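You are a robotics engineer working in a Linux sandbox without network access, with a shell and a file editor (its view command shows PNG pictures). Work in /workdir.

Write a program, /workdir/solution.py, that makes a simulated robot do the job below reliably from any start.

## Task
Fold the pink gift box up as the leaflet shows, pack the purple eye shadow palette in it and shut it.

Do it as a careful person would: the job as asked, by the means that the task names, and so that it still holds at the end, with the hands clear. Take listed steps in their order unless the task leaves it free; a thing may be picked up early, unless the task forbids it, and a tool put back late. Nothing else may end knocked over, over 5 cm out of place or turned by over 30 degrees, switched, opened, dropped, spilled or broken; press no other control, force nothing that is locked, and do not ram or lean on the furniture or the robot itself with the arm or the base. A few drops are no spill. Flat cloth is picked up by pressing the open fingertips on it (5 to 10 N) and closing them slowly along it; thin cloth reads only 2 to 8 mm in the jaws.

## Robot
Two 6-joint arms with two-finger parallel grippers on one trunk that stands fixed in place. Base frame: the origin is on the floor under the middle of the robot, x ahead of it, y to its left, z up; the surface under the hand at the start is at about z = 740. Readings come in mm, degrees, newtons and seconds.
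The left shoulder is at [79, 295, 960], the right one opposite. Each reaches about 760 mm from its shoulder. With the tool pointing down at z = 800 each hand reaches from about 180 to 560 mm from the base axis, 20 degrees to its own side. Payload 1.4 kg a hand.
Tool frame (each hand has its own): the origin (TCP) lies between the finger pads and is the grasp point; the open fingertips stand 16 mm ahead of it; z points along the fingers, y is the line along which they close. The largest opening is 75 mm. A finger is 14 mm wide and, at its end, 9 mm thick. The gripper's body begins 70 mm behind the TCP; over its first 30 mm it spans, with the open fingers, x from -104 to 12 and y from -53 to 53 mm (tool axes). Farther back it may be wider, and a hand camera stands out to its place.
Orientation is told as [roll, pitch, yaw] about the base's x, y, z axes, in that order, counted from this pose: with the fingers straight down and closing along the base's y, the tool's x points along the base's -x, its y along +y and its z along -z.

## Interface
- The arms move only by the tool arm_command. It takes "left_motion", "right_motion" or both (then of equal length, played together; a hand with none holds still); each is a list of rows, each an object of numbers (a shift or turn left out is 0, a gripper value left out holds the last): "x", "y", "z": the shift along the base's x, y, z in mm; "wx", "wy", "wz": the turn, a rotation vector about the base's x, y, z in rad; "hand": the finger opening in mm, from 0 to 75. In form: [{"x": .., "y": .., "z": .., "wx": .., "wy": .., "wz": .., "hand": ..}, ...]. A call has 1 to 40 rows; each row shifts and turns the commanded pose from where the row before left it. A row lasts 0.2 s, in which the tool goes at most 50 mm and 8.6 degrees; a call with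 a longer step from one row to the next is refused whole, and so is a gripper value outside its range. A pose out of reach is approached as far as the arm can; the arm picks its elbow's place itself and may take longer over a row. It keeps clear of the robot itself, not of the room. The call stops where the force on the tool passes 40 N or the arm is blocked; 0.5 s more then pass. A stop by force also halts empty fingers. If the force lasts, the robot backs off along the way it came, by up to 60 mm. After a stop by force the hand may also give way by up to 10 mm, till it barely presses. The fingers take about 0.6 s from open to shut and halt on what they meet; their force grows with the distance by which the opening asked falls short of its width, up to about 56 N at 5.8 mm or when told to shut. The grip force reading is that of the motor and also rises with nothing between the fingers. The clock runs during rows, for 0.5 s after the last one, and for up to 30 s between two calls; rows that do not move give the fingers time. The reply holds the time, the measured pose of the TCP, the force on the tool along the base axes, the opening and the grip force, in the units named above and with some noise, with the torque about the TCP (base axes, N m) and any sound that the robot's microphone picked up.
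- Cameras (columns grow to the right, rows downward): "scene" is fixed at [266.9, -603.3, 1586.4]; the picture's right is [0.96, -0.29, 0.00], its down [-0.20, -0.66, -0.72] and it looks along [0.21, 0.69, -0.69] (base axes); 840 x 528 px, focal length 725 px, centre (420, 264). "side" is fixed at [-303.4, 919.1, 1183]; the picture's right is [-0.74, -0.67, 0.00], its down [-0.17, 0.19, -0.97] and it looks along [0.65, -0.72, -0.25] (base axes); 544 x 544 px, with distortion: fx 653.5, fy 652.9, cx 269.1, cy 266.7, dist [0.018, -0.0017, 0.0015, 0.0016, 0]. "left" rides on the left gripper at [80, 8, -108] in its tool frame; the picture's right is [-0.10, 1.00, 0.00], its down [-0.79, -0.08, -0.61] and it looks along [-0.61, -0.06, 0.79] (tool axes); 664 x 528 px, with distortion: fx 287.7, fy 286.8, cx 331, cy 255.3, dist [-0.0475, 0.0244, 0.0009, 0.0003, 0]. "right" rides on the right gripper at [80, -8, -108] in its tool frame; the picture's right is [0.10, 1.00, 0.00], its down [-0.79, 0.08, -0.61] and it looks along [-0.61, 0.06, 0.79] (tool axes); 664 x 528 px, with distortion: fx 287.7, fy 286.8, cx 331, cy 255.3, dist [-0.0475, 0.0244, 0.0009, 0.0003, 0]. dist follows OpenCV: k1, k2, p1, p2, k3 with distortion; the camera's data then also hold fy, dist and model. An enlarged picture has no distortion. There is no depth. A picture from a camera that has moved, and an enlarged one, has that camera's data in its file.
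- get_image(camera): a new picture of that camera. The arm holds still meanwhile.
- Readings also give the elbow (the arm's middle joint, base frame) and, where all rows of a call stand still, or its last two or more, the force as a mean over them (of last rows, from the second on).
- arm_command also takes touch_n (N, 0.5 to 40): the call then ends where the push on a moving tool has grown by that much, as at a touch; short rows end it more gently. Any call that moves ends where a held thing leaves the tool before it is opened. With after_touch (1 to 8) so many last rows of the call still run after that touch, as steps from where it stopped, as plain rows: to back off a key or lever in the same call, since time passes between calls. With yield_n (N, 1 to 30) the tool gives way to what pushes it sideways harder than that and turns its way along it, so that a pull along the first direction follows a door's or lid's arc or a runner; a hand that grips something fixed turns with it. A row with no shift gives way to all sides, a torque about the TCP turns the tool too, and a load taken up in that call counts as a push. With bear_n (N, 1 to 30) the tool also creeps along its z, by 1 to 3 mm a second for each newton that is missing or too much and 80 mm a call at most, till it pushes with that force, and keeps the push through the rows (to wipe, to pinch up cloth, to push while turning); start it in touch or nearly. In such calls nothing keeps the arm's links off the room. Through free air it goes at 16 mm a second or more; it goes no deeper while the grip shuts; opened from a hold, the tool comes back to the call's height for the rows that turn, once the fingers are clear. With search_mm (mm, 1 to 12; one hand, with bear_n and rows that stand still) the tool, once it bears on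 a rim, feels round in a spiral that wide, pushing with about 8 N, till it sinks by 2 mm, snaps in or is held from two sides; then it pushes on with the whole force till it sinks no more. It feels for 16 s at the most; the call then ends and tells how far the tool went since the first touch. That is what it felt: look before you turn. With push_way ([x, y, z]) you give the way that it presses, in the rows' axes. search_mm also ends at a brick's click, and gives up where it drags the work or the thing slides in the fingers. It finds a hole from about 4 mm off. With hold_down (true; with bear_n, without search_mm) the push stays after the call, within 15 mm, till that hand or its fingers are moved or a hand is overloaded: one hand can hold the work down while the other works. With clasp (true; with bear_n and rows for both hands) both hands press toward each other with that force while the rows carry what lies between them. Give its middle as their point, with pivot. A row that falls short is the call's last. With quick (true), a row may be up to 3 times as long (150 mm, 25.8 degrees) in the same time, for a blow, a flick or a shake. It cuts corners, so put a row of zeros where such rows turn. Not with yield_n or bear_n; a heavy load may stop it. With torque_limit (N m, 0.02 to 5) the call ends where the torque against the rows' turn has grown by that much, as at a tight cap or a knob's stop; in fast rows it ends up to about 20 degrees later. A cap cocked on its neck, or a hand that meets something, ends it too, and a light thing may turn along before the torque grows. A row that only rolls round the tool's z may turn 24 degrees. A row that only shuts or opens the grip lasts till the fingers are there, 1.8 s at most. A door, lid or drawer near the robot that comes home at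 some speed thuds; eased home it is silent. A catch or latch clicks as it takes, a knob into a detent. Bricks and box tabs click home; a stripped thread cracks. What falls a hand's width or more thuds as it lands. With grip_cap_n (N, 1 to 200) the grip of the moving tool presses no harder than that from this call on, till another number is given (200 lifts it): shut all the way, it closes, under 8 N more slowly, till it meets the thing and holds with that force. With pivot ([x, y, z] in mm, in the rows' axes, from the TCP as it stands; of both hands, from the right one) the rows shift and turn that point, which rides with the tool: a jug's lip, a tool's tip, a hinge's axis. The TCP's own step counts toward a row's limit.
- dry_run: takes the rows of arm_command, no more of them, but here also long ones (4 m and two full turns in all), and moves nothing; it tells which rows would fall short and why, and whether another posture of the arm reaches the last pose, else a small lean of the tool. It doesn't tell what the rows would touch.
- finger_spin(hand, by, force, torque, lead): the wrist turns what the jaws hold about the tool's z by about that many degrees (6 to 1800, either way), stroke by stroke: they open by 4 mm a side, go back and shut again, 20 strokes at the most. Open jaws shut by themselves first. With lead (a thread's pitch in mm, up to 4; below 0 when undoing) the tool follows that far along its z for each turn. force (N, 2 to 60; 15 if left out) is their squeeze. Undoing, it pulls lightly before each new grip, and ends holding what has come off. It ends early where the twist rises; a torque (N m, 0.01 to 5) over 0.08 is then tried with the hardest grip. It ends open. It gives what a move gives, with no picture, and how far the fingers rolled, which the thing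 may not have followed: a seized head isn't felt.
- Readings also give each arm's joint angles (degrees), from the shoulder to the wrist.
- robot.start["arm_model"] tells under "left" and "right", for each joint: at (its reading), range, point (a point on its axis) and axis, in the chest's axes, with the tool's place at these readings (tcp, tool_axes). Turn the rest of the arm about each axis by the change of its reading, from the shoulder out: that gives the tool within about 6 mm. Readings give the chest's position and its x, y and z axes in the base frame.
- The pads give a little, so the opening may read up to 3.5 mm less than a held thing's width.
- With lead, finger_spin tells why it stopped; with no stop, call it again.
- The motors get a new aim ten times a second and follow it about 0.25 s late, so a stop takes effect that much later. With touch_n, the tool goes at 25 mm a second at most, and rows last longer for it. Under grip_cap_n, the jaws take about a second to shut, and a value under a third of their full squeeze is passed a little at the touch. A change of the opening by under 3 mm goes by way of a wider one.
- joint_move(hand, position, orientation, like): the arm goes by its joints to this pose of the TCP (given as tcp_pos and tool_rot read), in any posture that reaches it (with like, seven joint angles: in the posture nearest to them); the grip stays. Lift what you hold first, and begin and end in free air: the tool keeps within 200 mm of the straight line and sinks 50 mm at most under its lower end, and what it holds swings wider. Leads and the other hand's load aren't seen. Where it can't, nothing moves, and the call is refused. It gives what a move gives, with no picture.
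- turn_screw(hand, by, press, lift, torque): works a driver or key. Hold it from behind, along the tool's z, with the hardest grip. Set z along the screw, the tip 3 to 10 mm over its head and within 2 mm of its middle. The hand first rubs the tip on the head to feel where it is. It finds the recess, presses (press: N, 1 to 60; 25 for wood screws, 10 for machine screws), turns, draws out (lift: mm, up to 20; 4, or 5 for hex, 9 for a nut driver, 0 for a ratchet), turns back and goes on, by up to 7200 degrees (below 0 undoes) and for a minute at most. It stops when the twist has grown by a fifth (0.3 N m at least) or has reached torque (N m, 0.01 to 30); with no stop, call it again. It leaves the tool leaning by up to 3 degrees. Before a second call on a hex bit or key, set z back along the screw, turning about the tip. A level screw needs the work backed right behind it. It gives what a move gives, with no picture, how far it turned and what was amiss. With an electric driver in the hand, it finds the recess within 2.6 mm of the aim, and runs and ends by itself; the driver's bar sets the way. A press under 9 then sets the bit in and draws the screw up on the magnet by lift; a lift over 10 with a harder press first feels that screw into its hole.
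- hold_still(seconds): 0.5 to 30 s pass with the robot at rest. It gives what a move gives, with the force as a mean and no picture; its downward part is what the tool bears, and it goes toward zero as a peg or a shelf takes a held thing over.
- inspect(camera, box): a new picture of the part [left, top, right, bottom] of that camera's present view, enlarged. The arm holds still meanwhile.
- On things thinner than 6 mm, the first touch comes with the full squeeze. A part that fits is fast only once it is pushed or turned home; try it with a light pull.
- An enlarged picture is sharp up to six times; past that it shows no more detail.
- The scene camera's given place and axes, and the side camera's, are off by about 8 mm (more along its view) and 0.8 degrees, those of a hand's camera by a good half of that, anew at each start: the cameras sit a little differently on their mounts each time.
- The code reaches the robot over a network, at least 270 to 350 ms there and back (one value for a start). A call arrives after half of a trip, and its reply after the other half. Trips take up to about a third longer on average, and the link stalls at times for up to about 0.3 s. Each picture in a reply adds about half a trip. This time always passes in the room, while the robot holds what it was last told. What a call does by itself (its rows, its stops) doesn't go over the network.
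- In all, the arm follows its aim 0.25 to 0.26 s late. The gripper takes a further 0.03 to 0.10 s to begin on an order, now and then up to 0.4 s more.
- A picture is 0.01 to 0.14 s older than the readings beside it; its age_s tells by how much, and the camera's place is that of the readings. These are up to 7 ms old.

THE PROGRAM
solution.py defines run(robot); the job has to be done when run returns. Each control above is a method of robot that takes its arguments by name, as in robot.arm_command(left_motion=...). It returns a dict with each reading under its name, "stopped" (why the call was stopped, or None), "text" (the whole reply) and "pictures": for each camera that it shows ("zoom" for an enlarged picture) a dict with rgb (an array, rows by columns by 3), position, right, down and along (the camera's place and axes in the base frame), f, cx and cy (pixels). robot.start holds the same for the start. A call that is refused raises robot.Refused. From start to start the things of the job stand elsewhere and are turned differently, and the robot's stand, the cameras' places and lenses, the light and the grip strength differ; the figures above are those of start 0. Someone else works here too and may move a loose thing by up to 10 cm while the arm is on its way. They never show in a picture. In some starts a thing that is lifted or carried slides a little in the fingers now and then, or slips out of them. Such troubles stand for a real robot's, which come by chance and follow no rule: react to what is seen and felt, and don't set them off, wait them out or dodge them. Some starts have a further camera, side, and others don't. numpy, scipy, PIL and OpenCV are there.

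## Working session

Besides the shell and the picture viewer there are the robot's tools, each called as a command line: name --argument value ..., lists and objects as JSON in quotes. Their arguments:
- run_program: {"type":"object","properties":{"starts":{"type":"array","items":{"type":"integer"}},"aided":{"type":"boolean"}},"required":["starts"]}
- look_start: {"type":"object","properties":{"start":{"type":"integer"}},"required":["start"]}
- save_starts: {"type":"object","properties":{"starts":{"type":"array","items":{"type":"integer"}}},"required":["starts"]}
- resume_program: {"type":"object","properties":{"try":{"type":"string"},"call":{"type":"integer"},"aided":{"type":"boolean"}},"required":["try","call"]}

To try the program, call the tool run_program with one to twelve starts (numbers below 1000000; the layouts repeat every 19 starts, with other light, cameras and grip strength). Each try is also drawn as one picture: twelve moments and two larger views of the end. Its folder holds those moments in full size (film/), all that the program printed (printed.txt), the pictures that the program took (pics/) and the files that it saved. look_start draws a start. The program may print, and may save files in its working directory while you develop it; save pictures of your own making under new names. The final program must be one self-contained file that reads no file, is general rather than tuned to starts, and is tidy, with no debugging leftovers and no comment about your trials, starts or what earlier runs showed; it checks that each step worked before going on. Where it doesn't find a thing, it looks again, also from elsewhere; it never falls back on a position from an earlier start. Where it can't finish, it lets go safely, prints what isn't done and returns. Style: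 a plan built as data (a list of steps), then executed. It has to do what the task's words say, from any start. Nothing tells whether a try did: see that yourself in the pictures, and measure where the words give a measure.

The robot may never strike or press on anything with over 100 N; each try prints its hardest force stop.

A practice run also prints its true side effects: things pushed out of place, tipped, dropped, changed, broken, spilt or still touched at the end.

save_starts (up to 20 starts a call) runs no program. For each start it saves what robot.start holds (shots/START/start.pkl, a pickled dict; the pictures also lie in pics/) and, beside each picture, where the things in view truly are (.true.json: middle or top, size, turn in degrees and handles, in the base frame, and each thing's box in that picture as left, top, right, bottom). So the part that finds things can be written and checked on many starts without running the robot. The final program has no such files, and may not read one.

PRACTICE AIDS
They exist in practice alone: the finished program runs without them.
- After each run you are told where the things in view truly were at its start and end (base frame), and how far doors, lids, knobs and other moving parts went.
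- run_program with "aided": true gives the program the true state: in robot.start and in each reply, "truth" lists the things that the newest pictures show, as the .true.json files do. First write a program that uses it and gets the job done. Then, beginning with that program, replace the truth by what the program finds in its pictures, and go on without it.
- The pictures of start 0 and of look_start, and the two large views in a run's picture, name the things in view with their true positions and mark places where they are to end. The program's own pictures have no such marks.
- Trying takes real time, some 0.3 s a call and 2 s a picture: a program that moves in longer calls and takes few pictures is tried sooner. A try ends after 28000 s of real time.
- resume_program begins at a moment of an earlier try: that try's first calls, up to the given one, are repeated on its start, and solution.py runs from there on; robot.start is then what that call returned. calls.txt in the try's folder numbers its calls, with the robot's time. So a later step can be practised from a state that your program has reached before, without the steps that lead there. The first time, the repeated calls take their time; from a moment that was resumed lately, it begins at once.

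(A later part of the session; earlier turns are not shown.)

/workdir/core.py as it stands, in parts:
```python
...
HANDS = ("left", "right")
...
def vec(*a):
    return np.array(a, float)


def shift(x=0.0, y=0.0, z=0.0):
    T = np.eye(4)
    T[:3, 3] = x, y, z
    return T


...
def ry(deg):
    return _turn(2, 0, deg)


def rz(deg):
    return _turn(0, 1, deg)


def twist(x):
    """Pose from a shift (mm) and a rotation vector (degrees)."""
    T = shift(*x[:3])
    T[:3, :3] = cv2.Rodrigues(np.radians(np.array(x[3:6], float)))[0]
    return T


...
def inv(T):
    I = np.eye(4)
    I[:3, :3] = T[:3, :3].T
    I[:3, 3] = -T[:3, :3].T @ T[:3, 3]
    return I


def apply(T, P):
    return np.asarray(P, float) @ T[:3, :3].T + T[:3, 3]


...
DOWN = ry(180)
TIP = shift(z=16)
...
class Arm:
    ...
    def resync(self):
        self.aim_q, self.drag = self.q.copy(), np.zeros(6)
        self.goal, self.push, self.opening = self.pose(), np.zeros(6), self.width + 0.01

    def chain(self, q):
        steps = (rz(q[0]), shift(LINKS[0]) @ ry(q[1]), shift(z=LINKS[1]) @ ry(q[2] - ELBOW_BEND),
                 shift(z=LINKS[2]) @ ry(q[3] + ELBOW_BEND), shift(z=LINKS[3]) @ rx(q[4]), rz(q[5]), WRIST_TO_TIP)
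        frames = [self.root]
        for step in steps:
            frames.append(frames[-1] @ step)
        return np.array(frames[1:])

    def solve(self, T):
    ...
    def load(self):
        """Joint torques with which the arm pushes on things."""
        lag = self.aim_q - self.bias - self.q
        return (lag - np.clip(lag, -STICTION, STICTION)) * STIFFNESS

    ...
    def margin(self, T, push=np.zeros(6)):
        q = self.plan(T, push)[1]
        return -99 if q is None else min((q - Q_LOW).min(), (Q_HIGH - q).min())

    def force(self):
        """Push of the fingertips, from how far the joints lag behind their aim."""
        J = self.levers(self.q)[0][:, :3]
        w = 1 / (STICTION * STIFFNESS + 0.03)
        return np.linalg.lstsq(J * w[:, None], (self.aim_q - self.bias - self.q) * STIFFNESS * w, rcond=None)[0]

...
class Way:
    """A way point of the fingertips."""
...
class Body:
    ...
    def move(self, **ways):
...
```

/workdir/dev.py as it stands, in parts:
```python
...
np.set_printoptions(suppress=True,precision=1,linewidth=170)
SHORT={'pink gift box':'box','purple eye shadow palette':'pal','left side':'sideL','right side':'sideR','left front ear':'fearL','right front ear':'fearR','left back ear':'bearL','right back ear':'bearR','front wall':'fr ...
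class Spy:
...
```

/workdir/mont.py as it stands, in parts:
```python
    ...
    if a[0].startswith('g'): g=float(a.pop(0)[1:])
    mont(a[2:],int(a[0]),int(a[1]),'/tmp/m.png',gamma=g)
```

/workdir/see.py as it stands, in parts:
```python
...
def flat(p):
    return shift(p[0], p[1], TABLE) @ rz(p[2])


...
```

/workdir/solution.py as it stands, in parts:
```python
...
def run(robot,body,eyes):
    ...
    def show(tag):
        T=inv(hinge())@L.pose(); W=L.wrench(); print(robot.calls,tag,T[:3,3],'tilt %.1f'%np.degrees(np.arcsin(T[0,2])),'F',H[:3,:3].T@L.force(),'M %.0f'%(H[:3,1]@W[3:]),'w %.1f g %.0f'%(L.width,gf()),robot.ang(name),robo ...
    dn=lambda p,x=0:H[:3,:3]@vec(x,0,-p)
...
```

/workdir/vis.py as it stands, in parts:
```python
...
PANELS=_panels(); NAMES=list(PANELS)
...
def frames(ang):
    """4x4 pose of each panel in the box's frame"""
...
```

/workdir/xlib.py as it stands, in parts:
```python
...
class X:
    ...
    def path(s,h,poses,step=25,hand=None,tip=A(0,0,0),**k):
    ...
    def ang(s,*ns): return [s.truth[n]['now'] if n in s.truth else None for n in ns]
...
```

resume_program --try "008_start7" --call 35 --aided true

```text
start 7: the program ran to its end; ended at 249 s after 42 calls; force stops 2, the hardest at 40 N; side effects: none; picture: runs/017_start7/film.png
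truly, at the start (base frame, mm): pink gift box middle [373.0, 186.0, 741.0], turned -96.0 degrees; purple eye shadow palette middle [352.0, -36.0, 749.0], turned 166.0 degrees; pink gift box inside top [374.0, 186.0, 743.0], turned -96.0 degrees; pink gift box right front ear middle [283.0, 97.0, 741.0], turned to -0.0 degrees (shut 90.0, open 0.0); pink gift box right side middle [363.0, 88.0, 741.0], turned to -0.0 degrees (shut 90.0, open 0.0); pink gift box left front ear middle [303.0, 292.0, 741.0], turned to -0.0 degrees (shut 90.0, open 0.0); pink gift box front wall middle [295.0, 194.0, 741.0], turned to -0.0 degrees (shut 90.0, open 0.0); pink gift box wall top middle [270.0, 197.0, 741.0], turned to -0.0 degrees (shut 90.0, open 0.0); pink gift box left side middle [383.0, 284.0, 741.0], turned to -0.0 degrees (shut 90.0, open 0.0); pink gift box inner wall middle [246.0, 199.0, 741.0], turned to 0.0 degrees (shut 90.0, open 0.0); pink gift box right back ear middle [440.0, 81.0, 741.0], turned to 0.0 degrees (shut 90.0, open 0.0); pink gift box left back ear middle [460.0, 275.0, 741.0], turned to 0.0 degrees (shut 90.0, open 0.0); pink gift box back wall middle [451.0, 178.0, 741.0], turned to -0.0 degrees (shut 90.0, open 0.0); pink gift box right lid wing middle [517.0, 83.0, 741.0], turned to 0.0 degrees (shut 90.0, open 0.0); pink gift box left lid wing middle [535.0, 257.0, 741.0], turned to 0.0 degrees (shut 90.0, open 0.0); folded lilac t-shirt middle [369.0, -284.0, 769.0], turned -89.0 degrees
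truly, at the end (base frame, mm): pink gift box middle [365.0, 184.0, 742.0], turned -93.0 degrees; purple eye shadow palette middle [352.0, -36.0, 749.0], turned 166.0 degrees; pink gift box inside top [367.0, 184.0, 743.0], turned -93.0 degrees; pink gift box right side middle [359.0, 86.0, 745.0], turned to 9.4 degrees (shut 90.0, open 0.0); pink gift box right back ear middle [437.0, 82.0, 746.0], turned to 1.2 degrees (shut 90.0, open 0.0); pink gift box right front ear middle [279.0, 91.0, 745.0], turned to 0.9 degrees (shut 90.0, open 0.0); pink gift box back wall middle [443.0, 180.0, 742.0], turned to -0.1 degrees (shut 90.0, open 0.0); pink gift box front wall middle [287.0, 189.0, 742.0], turned to 0.7 degrees (shut 90.0, open 0.0); pink gift box wall top middle [262.0, 190.0, 742.0], turned to 0.0 degrees (shut 90.0, open 0.0); pink gift box right lid wing middle [513.0, 88.0, 742.0], turned to 1.5 degrees (shut 90.0, open 0.0); pink gift box inner wall middle [237.0, 191.0, 742.0], turned to -0.0 degrees (shut 90.0, open 0.0); pink gift box lid middle [516.0, 176.0, 742.0], turned to 0.1 degrees (shut 90.0, open 0.0); pink gift box left side middle [370.0, 282.0, 745.0], turned to 9.9 degrees (shut 90.0, open 0.0); pink gift box left back ear middle [448.0, 277.0, 746.0], turned to 0.6 degrees (shut 90.0, open 0.0); pink gift box left front ear middle [290.0, 286.0, 745.0], turned to 0.6 degrees (shut 90.0, open 0.0); folded lilac t-shirt middle [369.0, -284.0, 769.0], turned -89.0 degrees
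truly, parts that move: pink gift box right front ear turns from 90 (shut) to 0 (open) degrees: -0 at the start, -0 to 1 on the way, 0.9 at the end; pink gift box right side turns from 90 (shut) to 0 (open) degrees: -0 at the start, -0 to 31.8 on the way, 9.4 at the end; pink gift box left front ear turns from 90 (shut) to 0 (open) degrees: -0 at the start, -0 to 1.1 on the way, 0.6 at the end; pink gift box front wall turns from 90 (shut) to 0 (open) degrees: -0 at the start, -0 to 1 on the way, 0.7 at the end; pink gift box wall top turns from 90 (shut) to 0 (open) degrees: -0 at the start, -0 to -0 on the way, 0 at the end; pink gift box left side turns from 90 (shut) to 0 (open) degrees: -0 at the start, -0 to 32.8 on the way, 9.9 at the end; pink gift box inner wall turns from 90 (shut) to 0 (open) degrees: 0 at the start, 0 to 0 on the way, -0 at the end; pink gift box right back ear turns from 90 (shut) to 0 (open) degrees: 0 at the start, 0 to 1.3 on the way, 1.2 at the end
 sideL=4.8 [372. 148. -95.]
47   free [10.7 -0.9 14.5] tilt -20.9 F [3.4 0.5 2.4] M 249 w 49.5 g 0 sideL=4.8 [370. 163. -96.]
49 turn [24.9 -0.9  6.3] tilt 31.5 F [-2.4  0.7 -1.4] M -37 w 0.1 g 35 sideL=5.4 [373. 154. -93.]
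50 held [25.4 -1.   6.2] tilt 31.5 F [-2.2  0.7 -1.7] M 60 w 0.1 g 35 sideL=5.4 [373. 153. -93.]
51   free [ 6.4 -1.8 14.7] tilt -21.2 F [3.3 0.5 1.9] M 122 w 50.0 g 0 sideL=4.5 [369. 167. -96.]
52   free [ 6.6 -1.8 14.7] tilt -21.2 F [3.2 0.5 1.8] M 94 w 50.0 g 0 sideL=4.5 [369. 167. -96.]
54 turn [13.3  0.4  9.5] tilt 57.3 F [-2.9  0.3 -4.5] M 1267 w 0.0 g 39 sideL=3.7 [369. 164. -96.]
55   free [-5.3 -1.3  9.1] tilt -4.2 F [0.8 0.4 5.3] M 169 w 49.8 g 0 sideL=7.1 [369. 186. -97.]
57 free [-4.7 -0.2 58.5] tilt -4.1 F [0.7 0.3 6.6] M 125 w 49.9 g 0 sideL=9.1 [369. 186. -97.]
60 shut [13.1  2.2 -0.4] tilt -2.3 F [  2.1   1.4 -23.1] M -1803 w 60.4 g 14 sideR=0.5 [368. 184. -97.]
61 lift [16.9  4.1 12.6] tilt 22.7 F [ -0.4   1.2 -15.5] M -1388 w 45.1 g 13 sideR=31.8 [368. 184. -97.]
62 free [20.1 -1.  12.4] tilt -0.6 F [-0.5 -0.2  3.8] M -135 w 75.0 g 0 sideR=11.7 [371. 190. -98.]
64 shut [ 9.6 -1.3 -0. ] tilt -2.3 F [  2.2   1.5 -23.7] M -1958 w 65.1 g 12 sideR=11.6 [371. 186. -98.]
   NOTE 173.1 ['stopped in row 3 (left hand): the force on the tool passed its limit at 40 N (the readings are from after the stop); the commanded pose is now the measured one']
65 roll [32.6 -2.   7.4] tilt 3.6 F [0. 0. 0.] M 0 w 38.0 g 0 sideR=9.5 [374. 194. -98.]
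66 pinch [12.9 -0.   6.7] tilt 24.1 F [-0.8 -1.  -0.8] M 327 w 0.0 g 39 sideR=7.7 [377. 209. -97.]
67 turn [14.7 -0.8  4.7] tilt 8.8 F [-0.1 -1.2  1.3] M 922 w 0.0 g 40 sideR=7.7 [377. 209. -97.]
68 held [14.4 -0.7  4.8] tilt 8.8 F [-0.  -1.2  1.1] M 934 w 0.0 g 40 sideR=7.7 [377. 209. -97.]
69   free [-3.9  1.2 22.7] tilt -34.6 F [ 3.5 -1.3 -1.1] M 531 w 49.7 g 0 sideR=4.9 [370. 195. -95.]
70   free [-3.6  1.  22.6] tilt -34.5 F [ 3.4 -1.3 -1.3] M 562 w 49.7 g 0 sideR=4.9 [370. 195. -95.]
72 turn [6.3 0.7 4.3] tilt 9.1 F [-0.9 -0.8  2.5] M 55 w 0.0 g 40 sideR=9.1 [372. 198. -96.]
73 held [ 5.4 -0.1  4.5] tilt 9.2 F [-0.7 -0.9  1.9] M 295 w 0.0 g 39 sideR=9.2 [373. 198. -96.]
74   free [-11.2   1.8  22.7] tilt -34.7 F [ 3.4 -1.4 -1.4] M 307 w 49.1 g 0 sideR=5.0 [368. 188. -94.]
75   free [-11.2   1.7  22.6] tilt -34.7 F [ 3.4 -1.4 -1.4] M 332 w 49.1 g 0 sideR=4.9 [368. 188. -94.]
77 free [-1.2  4.1 57.7] tilt -31.2 F [ 2.3 -0.9  3.7] M 301 w 49.3 g 0 sideR=9.4 [365. 184. -93.]
sideL=9.9 sideR=9.4
```

```bash
cd /workdir && head -12 runs/017_start7/printed.txt | cut -c1-230
```

```text
39 shut [10.5  0.7 -0.4] tilt -2.1 F [  1.1  -1.5 -24.7] M -319 w 60.9 g 17 sideL=0.5 [373. 188. -96.]
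40 lift [13.9  1.  12.7] tilt 22.7 F [  0.4  -1.3 -18.7] M -859 w 45.8 g 11 sideL=32.8 [373. 188. -96.]
41 free [23.2 -0.6 19.5] tilt 0.0 F [ 0.1 -0.1  0.8] M 125 w 75.0 g 0 sideL=11.3 [372. 178. -95.]
43 shut [ 7.8  0.2 -0.5] tilt -2.1 F [  1.2  -1.4 -24.6] M -194 w 64.3 g 13 sideL=11.1 [372. 181. -95.]
   NOTE 83.2 ['stopped in row 2 (left hand): the force on the tool passed its limit at 40 N (the readings are from after the stop); the commanded pose is now the measured one']
44 roll [23.6  0.7  8. ] tilt -1.5 F [0. 0. 0.] M 0 w 48.2 g 0 sideL=11.3 [373. 171. -95.]
45 pinch [30.3 -0.1  5.4] tilt 26.1 F [-2.   0.7 -1. ] M 426 w 0.1 g 40 sideL=4.8 [372. 148. -95.]
46 turn [29.9  0.2  6.4] tilt 31.7 F [-1.8  0.7 -2.8] M 901 w 0.1 g 40 sideL=4.8 [372. 148. -95.]
47   free [10.7 -0.9 14.5] tilt -20.9 F [3.4 0.5 2.4] M 249 w 49.5 g 0 sideL=4.8 [370. 163. -96.]
49 turn [24.9 -0.9  6.3] tilt 31.5 F [-2.4  0.7 -1.4] M -37 w 0.1 g 35 sideL=5.4 [373. 154. -93.]
50 held [25.4 -1.   6.2] tilt 31.5 F [-2.2  0.7 -1.7] M 60 w 0.1 g 35 sideL=5.4 [373. 153. -93.]
51   free [ 6.4 -1.8 14.7] tilt -21.2 F [3.3 0.5 1.9] M 122 w 50.0 g 0 sideL=4.5 [369. 167. -96.]
```

```bash
cd /workdir && python3 -c "
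import mujoco; print(mujoco.__version__)"; for g in egl osmesa; do MUJOCO_GL=$g python3 -c "
import mujoco
m=mujoco.MjModel.from_xml_string('<mujoco><worldbody><geom size=\"1\"/></worldbody></mujoco>'); r=mujoco.Renderer(m); print('ok')" 2>&1 | tail -1 | cut -c1-150; done; python3 - <<'E'
import pickle
s=pickle.load(open('/workdir/shots/7/start.pkl','rb')); print([k for k in s]); print(s['text'][:300])
E
```

```text
3.10.0
AttributeError: 'NoneType' object has no attribute 'eglQueryString'
AttributeError: 'NoneType' object has no attribute 'glGetError'
['stopped', 'text', 'clock', 'left_tcp_pos', 'left_tool_rot', 'left_ft_force', 'left_moment', 'left_grip_width', 'left_grasp_force', 'left_joint angles', 'left_elbow', 'right_tcp_pos', 'right_tool_rot', 'right_ft_force', 'right_moment', 'right_grip_width', 'right_grasp_force', 'right_joint angles', 'right_elbow', 'chest position', 'chest axes', 'pictures', 'arm_model']
clock: 0.0
left_tcp_pos: [306.5, 250.0, 1005.4]
left_tool_rot: [0.1, -0.1, 0.1]
left_ft_force: [-0.8, -0.6, -0.5]
left_moment: [0.01, -0.03, 0.01]
left_grip_width: 75.1
left_grasp_force: 0.1
left_joint angles: [9.8, 5.0, 0.0, 93.6, 81.3, 90.1, 9.9]
left_elbow: [102.2, 293.0, 1223.8]
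right_tcp_pos: [
```

```bash
cd /workdir && cat > lab.py <<'E'
"""my own small physics stand-in for the robot (development only)"""
import numpy as np, mujoco, cv2
from scipy.spatial.transform import Rotation as Rot
from core import *
import vis
LONG={'sideL':'left side','sideR':'right side','fearL':'left front ear','fearR':'right front ear','bearL':'left back ear','bearR':'right back ear','front':'front wall','top':'wall top','inner':'inner wall','back':'back wall','lid':'lid','flap':'lid flap','wingL':'left lid wing','wingR':'right lid wing'}
CREASE={'side':106,'fear':38,'bear':38,'front':153,'top':148,'inner':148,'back':153,'lid':145,'flap':134,'wing':90}
S=lambda *a:' '.join('%.6f'%(x/1000) for x in np.ravel(a))
def build(mu,mut,mup):
    assets=[]
    def mesh(n,pts): assets.append('<mesh name="%s" vertex="%s"/>'%(n,S(pts))); return n
    def panel(n,org):
        par,pt,ax,poly=vis.PANELS[n]; p=np.array(poly,float)
        if n=='base': p=p*[.985,.98]
        if n[:4]=='side': p=p*[1,.99]
        o=vec(pt[0],pt[1],0)*(np.abs(np.array([ax[1],ax[0],0])))
        a=cv2.contourArea(p.astype(np.float32))
        pts=[(x-o[0],y-o[1],z) for x,y in p for z in(-1.5,1.5)]
        g='<geom name="%s" type="mesh" mesh="%s" mass="%f" class="card"/>'%(n,mesh(n,pts),a*0.55e-6)
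        kids=''.join(panel(k,o) for k in vis.PANELS if vis.PANELS[k][0]==n and k[:3]!='tab')
        j='<freejoint name="box"/>' if par is None else '<joint name="%s" axis="%d %d 0" range="-60 180" stiffness="1" damping="%f" armature="2e-5"/>'%(n,*ax,3e-5*CREASE[n.rstrip('LR')])
        return '<body name="%s" pos="%s">%s%s%s</body>'%(n,S(o-org),j,g,kids)
    def arm(h):
        s=-1 if h=='left' else 1; fl=np.radians([.2,.6,.55,.6,.3,.25])*[80,80,80,10,10,10]*.6
        J=lambda i,ax,ref=0:'<joint name="%s%d" axis="%s" ref="%f" frictionloss="%f" damping="%f" armature="%f" solimpfriction=".999 .9999 .001" solreffriction=".004 1"/>'%(h,i,ax,ref,fl[i],[5,5,5,1.,1.,.6][i],[.03,.03,.03,.002,.002,.002][i])
        I=lambda m,z:'<inertial pos="0 0 %f" mass="%f" diaginertia=".002 .002 .001"/>'%(z,m)
        def finger(k,n):
            wedge=mesh(h+n,[(x,k*y,z) for z,xs,ys in((-14,(-7,7),(.6,8)),(-70,(-45,9),(.6,22))) for x in xs for y in ys])
            return f'<body name="{h}{n}" gravcomp="1"><joint name="{h}{n}" type="slide" axis="0 {k} 0" range="-.003 .0378" damping="150" armature=".2"/><inertial pos="0 0 -.04" mass=".07" diaginertia="1e-4 1e-4 1e-4"/><geom name="{h}{n}pad" type="box" size="{S(7,1,16)}" pos="{S(0,k*1,-16.3)}" friction="{mup}" class="hand"/><geom name="{h}{n}tip" type="box" size="{S(7,3.8,16)}" pos="{S(0,k*4.4,-16)}" class="hand"/><geom name="{h}{n}wedge" type="mesh" mesh="{wedge}" class="hand"/></body>'
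        hand=f'''<body name="{h}hand" pos="{S(44,0,182.3)}" gravcomp="1">{I(.4,-.11)}<geom name="{h}body" type="box" size="{S(58,50,15)}" pos="{S(-46,0,-101)}" class="hand"/><geom name="{h}motor" type="cylinder" size="{S(34,45)}" pos="{S(-44,0,-160)}" class="hand"/><geom name="{h}cam" type="box" size="{S(22,22,20)}" pos="{S(88,-8*s,-138)}" class="hand"/>{finger(1,'A')}{finger(-1,'B')}</body>'''
        b=lambda pos,j,i,inner,g='':'<body pos="%s" gravcomp="1">%s%s%s%s</body>'%(S(*pos),j,i,g,inner)
        cap=lambda L,r,n:f'<geom name="{h}{n}" type="capsule" fromto="0 0 0 0 0 {L/1000}" size="{r/1000}" class="hand"/>'
        return b((60,-300*s,960),J(0,'0 0 1'),I(.3,0),b((20,0,0),J(1,'0 1 0'),I(1.2,.13),b((0,0,264),J(2,'0 1 0',13.76),I(1,.12),b((0,0,252.2),J(3,'0 1 0',-13.76),I(.45,.04),b((0,0,74),J(4,'1 0 0'),I(.4,0),b((0,0,0),J(5,'0 0 1'),I(.1,.02),hand)),cap(74,35,'wrist')),cap(252,32,'fore'))))
    box=panel('base',vec(0,0,0)); arms=arm('left').replace('class="hand"','class="handL"')+arm('right').replace('class="hand"','class="handR"')
    act=''.join(f'<position joint="{h}{i}" kp="{k}"/>' for h in HANDS for i,k in enumerate([80,80,80,10,10,10]))+''.join(f'<position joint="{h}A" kp="{2*2*9700}" forcerange="-112 112"/>' for h in HANDS)
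    eq=''.join(f'<joint joint1="{h}A" joint2="{h}B" solref=".003 1" solimp=".99 .999 .001"/>' for h in HANDS)
    eq+=''.join(f'<joint name="latch{n}" joint1="{n}" polycoef="1.5708 0 0 0 0" active="false" solref=".01 1" solimp=".99 .999 .001"/>' for n in('front','top','inner'))
    return f'''<mujoco><option timestep=".001" cone="elliptic" impratio="10" integrator="implicitfast"/><default><geom solref=".003 1" solimp=".98 .999 .0005"/>
<default class="card"><geom friction="{mut}" contype="1" conaffinity="7"/></default><default class="handL"><geom friction="{mu}" contype="2" conaffinity="5" mass="0"/></default><default class="handR"><geom friction="{mu}" contype="4" conaffinity="3" mass="0"/></default></default>
<asset>{''.join(assets)}</asset><worldbody><geom name="table" type="plane" size="2 2 .1" pos="0 0 .74" friction="{mut}" conaffinity="7"/>{box}<body name="pal" pos="0.4 -0.6 .749"><freejoint name="pal"/><geom name="pal" type="box" size=".048 .027 .009" mass=".08" class="card"/></body>{arms}</worldbody><equality>{eq}</equality><actuator>{act}</actuator></mujoco>'''
class Lab:
    class Refused(Exception): pass
    def __init__(s,box,ang={},k=0.0044,mu=.55,mut=.45,mup=.55,q0=None):
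        s.m=m=mujoco.MjModel.from_xml_string(build(mu,mut,mup)); s.d=d=mujoco.MjData(m); s.names=list(LONG)
        s.ix=np.array([m.joint(n).qposadr[0] for n in s.names]); s.peak=np.array([ang[n]/.575+13 if ang.get(n) else 0. for n in s.names])
        for n in s.names: m.jnt_stiffness[m.joint(n).id]=k*CREASE[n.rstrip('LR')]; d.joint(n).qpos=np.radians(ang.get(n,0))
        s.place('box',box,741.5)
        s.arm={}; s.cmd={}; s.asked={h:75. for h in HANDS}; s.set=dict(s.asked); s.cap={h:200 for h in HANDS}; s.log=[]; s.latched=False; s.frames=[]; s.worst={}
        for i,h in enumerate(HANDS):
            a=Arm.__new__(Arm); a.root=shift(60,300 if h=='left' else -300,960); s.arm[h]=a
            s.cmd[h]=shift(280,330 if h=='left' else -330,930)@DOWN@inv(TIP); q=np.radians(a.solve(s.cmd[h]@TIP))
            for j in range(6): d.joint(h+str(j)).qpos=q[j]
            d.ctrl[6*i:6*i+6]=q; d.joint(h+'A').qpos=d.joint(h+'B').qpos=d.ctrl[12+i]=.0375
        s.run(.2); d.time=0; s.start=s.reply()
    def place(s,n,p,z): s.d.joint(n).qpos=np.r_[p[0]/1000,p[1]/1000,z/1000,np.cos(np.radians(p[2])/2),0,0,np.sin(np.radians(p[2])/2)]
    def width(s,h): return 1000*float(s.d.joint(h+'A').qpos[0]+s.d.joint(h+'B').qpos[0])
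    def q(s,h): return np.degrees([s.d.joint(h+str(j)).qpos[0] for j in range(6)])
    def angles(s): return dict(zip(s.names,np.degrees(s.d.qpos[s.ix])))
    def run(s,t,aims=None):
        d=s.d; n=int(round(t/.01)); c0=d.ctrl[:12].copy()
        for k in range(n):
            if aims is not None: d.ctrl[:12]=c0+(aims-c0)*(k+1)/n
            for i,h in enumerate(HANDS):
                w=s.width(h); tgt=s.asked[h] if s.asked[h]>0 else -4.; v=1.25 if s.cap[h]>60 or tgt>s.set[h] else .22
                s.set[h]=max(s.set[h]+np.clip(tgt-s.set[h],-v,v),w-min(s.cap[h],56)/9.7); d.ctrl[12+i]=s.set[h]/2000
            a=np.degrees(d.qpos[s.ix]); s.peak=np.maximum(s.peak,a); s.m.qpos_spring[s.ix]=np.radians(.575*np.maximum(s.peak-13,0))
            if not s.latched and a[6]>80 and abs(a[7]+a[8]-180)<6 and abs(a[7]-90)<25:
                s.latched=True; d.eq_active[2:5]=1; s.log.append('click')
            mujoco.mj_step(s.m,d,10)
    def contacts(s,least=.5):
        out={}; f=np.zeros(6)
        for i,c in enumerate(s.d.contact):
            mujoco.mj_contactForce(s.m,s.d,i,f); k=tuple(sorted((s.m.geom(c.geom1).name,s.m.geom(c.geom2).name))); out[k]=out.get(k,0)+f[0]
        return {'-'.join(k).replace('left','l').replace('right','r'):round(v,1) for k,v in out.items() if v>least and not('table' in k and ('base' in k or 'pal' in k))}
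    def pose(s,n):
        b=s.d.body(n); T=shift(*(b.xpos*1000)); T[:3,:3]=b.xmat.reshape(3,3); return T
    def reply(s):
        r=dict(stopped=None,text='\n'.join(s.log),clock=round(s.d.time,1),pictures={}); s.log=[]
        for i,h in enumerate(HANDS):
            q=s.q(h); g=-1 if h=='left' else 1; T=s.arm[h].chain(q)[6]@inv(TIP)
            r[h+'_joint angles']=[g*q[0],q[1],0,q[2],q[3],g*q[4]+90,g*q[5]]; r[h+'_tcp_pos']=list(T[:3,3])
            r[h+'_tool_rot']=list(Rot.from_matrix((T@inv(DOWN))[:3,:3]).as_euler('xyz',degrees=True)); r[h+'_grip_width']=max(0,s.width(h)); r[h+'_grasp_force']=max(0,-s.d.actuator_force[12+i]/2)
        yaw=lambda T:np.degrees(np.arctan2(T[1,0],T[0,0])); B=s.pose('base'); P=s.pose('pal')
        r['truth']=[dict(name='pink gift box',centre=B[:3,3],yaw=yaw(B),tilt=np.degrees(np.arccos(min(1,B[2,2])))),dict(name='purple eye shadow palette',centre=P[:3,3],yaw=yaw(P))]+[dict(name='pink gift box '+LONG[n],now=round(a,1)) for n,a in s.angles().items()]
        return r
    def arm_command(s,left_motion=None,right_motion=None,grip_cap_n=None,**k):
        mo={'left':left_motion,'right':right_motion}
        for h in HANDS:
            if mo[h] and grip_cap_n: s.cap[h]=grip_cap_n
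        for j in range(len(left_motion or right_motion)):
            aims=s.d.ctrl[:12].copy()
            for i,h in enumerate(HANDS):
                if not mo[h]: continue
                row=mo[h][j]; v=vec(*(row.get(c,0) for c in('x','y','z','wx','wy','wz')))
                if np.linalg.norm(v[:3])>50 or np.linalg.norm(v[3:])>np.radians(8.6): raise s.Refused('row too long %s'%row)
                T=twist(np.r_[0,0,0,np.degrees(v[3:])])@s.cmd[h]; T[:3,3]=s.cmd[h][:3,3]+v[:3]; s.cmd[h]=T
                aims[6*i:6*i+6]=np.radians(s.arm[h].solve(T@TIP)); s.asked[h]=row.get('hand',s.asked[h])
            s.run(.2,aims); s.watch()
        s.run(.4); s.watch(); return s.reply()
    def watch(s):
        for h in HANDS:
            lag=np.linalg.norm((s.arm[h].chain(s.q(h))[6]@inv(TIP))[:3,3]-s.cmd[h][:3,3])
            if lag>72 and not any('lag' in l for l in s.log): s.log.append('%s lag %.0f'%(h,lag))
        for k,v in s.contacts(.05).items():
            if any(w in k for w in('body','motor','cam','wrist','fore')) and k not in s.worst: s.worst[k]=v; s.log.append('HIT %s %s'%(k,v))
        s.frames.append((s.d.time,s.d.qpos.copy(),s.angles(),s.contacts()))
    def hold_still(s,seconds): s.run(min(seconds,1)); return s.reply()
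    def get_image(s,camera): return s.reply()
    def trace(s,names,t0=0,t1=1e9,every=1):
        for t,_,a,c in [f for f in s.frames if t0<=f[0]<=t1][::every]: print('%5.1f'%t,' '.join('%s=%.0f'%(n,a[n]) for n in names),' '.join('%s:%s'%kv for kv in c.items()))
    def picture(s,times,view,half=(110,70),scale=2,cols=4,out='/tmp/m.png'):
        """view: frame whose x is right and z up; parallel rays along its +y"""
        d=mujoco.MjData(s.m); ims=[]
        for t in times:
            f=min(s.frames,key=lambda f:abs(f[0]-t)); d.qpos[:]=f[1]; mujoco.mj_kinematics(s.m,d); polys=[]
            for g in range(s.m.ngeom):
                n=s.m.geom(g).name; ty=s.m.geom_type[g]; sz=s.m.geom_size[g]
                if ty==0: continue
                if ty==7: i=s.m.geom_dataid[g]; P=s.m.mesh_vert[s.m.mesh_vertadr[i]:][:s.m.mesh_vertnum[i]]
                elif ty==6: P=np.array([(x,y,z) for x in(-1,1) for y in(-1,1) for z in(-1,1)])*sz
                else: P=np.array([(sz[0]*np.cos(a),sz[0]*np.sin(a),z*sz[1]) for a in np.arange(8)*np.pi/4 for z in(-1,1)])
                P=apply(inv(view),(P@d.geom_xmat[g].reshape(3,3).T+d.geom_xpos[g])*1000); polys.append((n,P))
            im=np.full((2*half[1]*scale,2*half[0]*scale,3),255,np.uint8)
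            px=lambda P:np.round(np.c_[P[:,0]+half[0],2*half[1]-12-P[:,2]]*scale).astype(np.int32)
            for n,P in sorted(polys,key=lambda p:-p[1][:,1].mean()):
                col=(200,0,0) if n[:4]=='left' else (0,130,0) if n[:5]=='right' else (0,0,230) if n[-1] not in 'LR' else (200,120,230)
                cv2.polylines(im,[cv2.convexHull(px(P))],True,col,1,cv2.LINE_AA)
            cv2.putText(im,'%.1f'%f[0],(3,14),0,.45,(0,0,0),1); im[:,-1]=0; im[-1]=0; ims.append(im)
        while len(ims)%cols: ims.append(ims[0]*0+255)
        cv2.imwrite(out,np.vstack([np.hstack(ims[i:i+cols]) for i in range(0,len(ims),cols)]))
def lab(box,ang={},err=0,seed=0,**k):
    import dev
    sim=Lab(box,ang,**k); robot=dev.Spy(sim); body=Body(robot); rs=np.random.RandomState(seed)
    for a in body.arms.values():
        a.cal=np.zeros(24); a.cal[12:15]=rs.randn(3)*err; a.cal[3:6]=rs.randn(3)*err*.1; a.resync()
    return sim,robot,body
E
cat > /tmp/t1.py <<'E'
import sys; sys.path.insert(0,'/workdir')
from lab import *; from dev import *
import time
sim,robot,body=lab((373,186,-96)); L=body.arms['left']; t0=time.time()
name,turn,cap,P='sideL',180,20,23
hinge=lambda:flat(robot.box())@rz(turn)@shift(76.5,0,1.5)
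H=hinge(); G=max((rz(90)@DOWN,rz(-90)@DOWN),key=lambda G:L.margin(H@G))
def show(tag):
    T=inv(hinge())@L.pose(); print(robot.clock,tag,T[:3,3],'tilt %.1f'%np.degrees(np.arcsin(T[0,2])),'F',H[:3,:3].T@L.force(),'w %.1f g %.0f'%(L.width,body.reply['left_grasp_force']),robot.ang(name),robot.box(),sim.contacts())
dn=lambda p,x=0:H[:3,:3]@vec(x,0,-p)
at=lambda x,z=1.5:apply(H,[x,0,z])
def span(a,t,w,z=1.5): return H@shift(a,0,z)@ry(-t)@shift(8+w/2)@G
def hook(a,phi,s):
    E=vec(43*cosd(phi)+1.5*sind(phi)-a,43*sind(phi)-1.5*cosd(phi)-1.5); D=np.linalg.norm(E)
    return np.degrees(np.arctan2(E[1],E[0])-np.arcsin(s/D)),np.sqrt(D*D-s*s)-8
def grab(a,w):
    body.move(left=[Way(span(a,-3,w,20),speed=100,opening=w),Way(span(a,-3,w,1),speed=30),Way(span(a,-3,w,1),dn(P),at=at(a+22))]); show('down')
    body.move(left=[Way(span(a,-3,35-a),dn(P),opening=0,speed=300,at=at(a+22))]*3,options=dict(grip_cap_n=cap)); show('shut')
body.move(left=[Way(span(-30,-3,72,70),speed=150,opening=72)]); grab(-30,72)
H=hinge(); a=35-L.width; t1=robot.clock
body.move(left=[Way(span(a,*hook(a,phi,0)),dn(P),at=at(a+2),speed=50) for phi in(3,15,28,38,52)]); show('lift')
sim.trace([name],t1); print(time.time()-t0,robot.clock)
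E
python3 /tmp/t1.py
```

```text
   NOTE 1.6 ['']
   NOTE 5.4 ['']
5.4 down [13.6  0.2  0.1] tilt -2.1 F [  1.9   0.1 -25.4] w 71.9 g 0 sideL=0.2 [373. 186. -96.] {'front-table': np.float64(3.1), 'back-table': np.float64(2.4), 'sideL-table': np.float64(1.5), 'fearL-table': np.float64(0.7), 'lAtip-table': np.float64(12.3), 'base-lBtip': np.float64(12.3)}
   NOTE 6.4 ['']
6.4 shut [17.1  0.2  0.7] tilt -1.6 F [  0.3   0.  -25.1] w 51.8 g 17 sideL=1.8 [373.1 186.9 -96. ] {'front-table': np.float64(3.9), 'back-table': np.float64(7.8), 'sideL-table': np.float64(7.6), 'base-lBtip': np.float64(26.0), 'lApad-sideL': np.float64(16.7)}
   NOTE 9.6 ['']
9.6 lift [7.3 0.1 4.8] tilt 34.2 F [ -0.2   0.  -15.6] w 0.0 g 0 sideL=0.7 [373.3 184.8 -96. ] {'front-table': np.float64(3.1), 'back-table': np.float64(4.1), 'sideL-table': np.float64(5.1), 'bearL-table': np.float64(0.6), 'lBtip-sideL': np.float64(16.4)}
  6.4 sideL=2 front-table:3.9 back-table:7.8 sideL-table:7.6 base-lBtip:26.0 lApad-sideL:16.7
  6.6 sideL=3 front-table:3.7 back-table:7.5 sideL-table:7.2 base-lBtip:24.6 lApad-sideL:13.3
  6.8 sideL=6 front-table:9.4 back-table:4.3 sideL-table:2.2 base-lBtip:21.9 lApad-sideL:12.9
  7.0 sideL=7 front-table:4.3 back-table:6.9 sideL-table:5.2 base-lBtip:22.9 lApad-sideL:13.6
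  7.2 sideL=10 front-table:4.5 back-table:7.4 sideL-table:3.3 lApad-sideL:20.5 lBtip-sideL:28.6
  7.4 sideL=13 front-table:4.6 back-table:7.8 sideL-table:0.7 lApad-sideL:20.6 lBtip-sideL:28.4
  7.6 sideL=16 front-table:5.3 back-table:9.0 lApad-sideL:25.1 lBtip-sideL:29.8
  7.8 sideL=19 front-table:4.6 back-table:9.0 lApad-sideL:22.3 lBtip-sideL:29.2
  8.0 sideL=21 front-table:4.8 back-table:8.9 lApad-sideL:22.9 lBtip-sideL:29.6
  8.2 sideL=1 front-table:3.4 sideL-table:8.0 fearL-table:1.4 bearL-table:3.3 lBtip-sideL:19.5
  8.4 sideL=1 front-table:3.5 back-table:4.4 sideL-table:5.6 fearL-table:1.4 bearL-table:1.6 lBtip-sideL:19.7
  8.6 sideL=1 front-table:3.1 back-table:4.4 sideL-table:5.6 fearL-table:1.2 bearL-table:1.3 lBtip-sideL:19.2
  8.8 sideL=1 front-table:3.4 back-table:4.5 sideL-table:5.5 fearL-table:0.9 bearL-table:1.1 lBtip-sideL:18.8
  9.0 sideL=1 front-table:2.9 back-table:4.3 sideL-table:5.4 fearL-table:0.8 bearL-table:0.9 lBtip-sideL:17.9
  9.2 sideL=1 front-table:2.9 back-table:4.4 sideL-table:5.5 fearL-table:0.5 bearL-table:0.6 lBtip-sideL:17.5
  9.6 sideL=1 front-table:3.1 back-table:4.1 sideL-table:5.1 bearL-table:0.6 lBtip-sideL:16.4
6.277242660522461 9.6
```

```bash
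cd /workdir && wc -l *.py && ls runs
```

```text
  268 core.py
   60 dev.py
  136 lab.py
   17 mont.py
   48 see.py
   42 solution.py
  119 vis.py
   74 xlib.py
  764 total
002_start0
003_start1
004_start9
005_start7
006_start7
007_start14
007_start5
008_start7
009_start7
010_start7
011_start7
012_start7
013_start7
014_start7
015_start7
016_start7
017_start7
```

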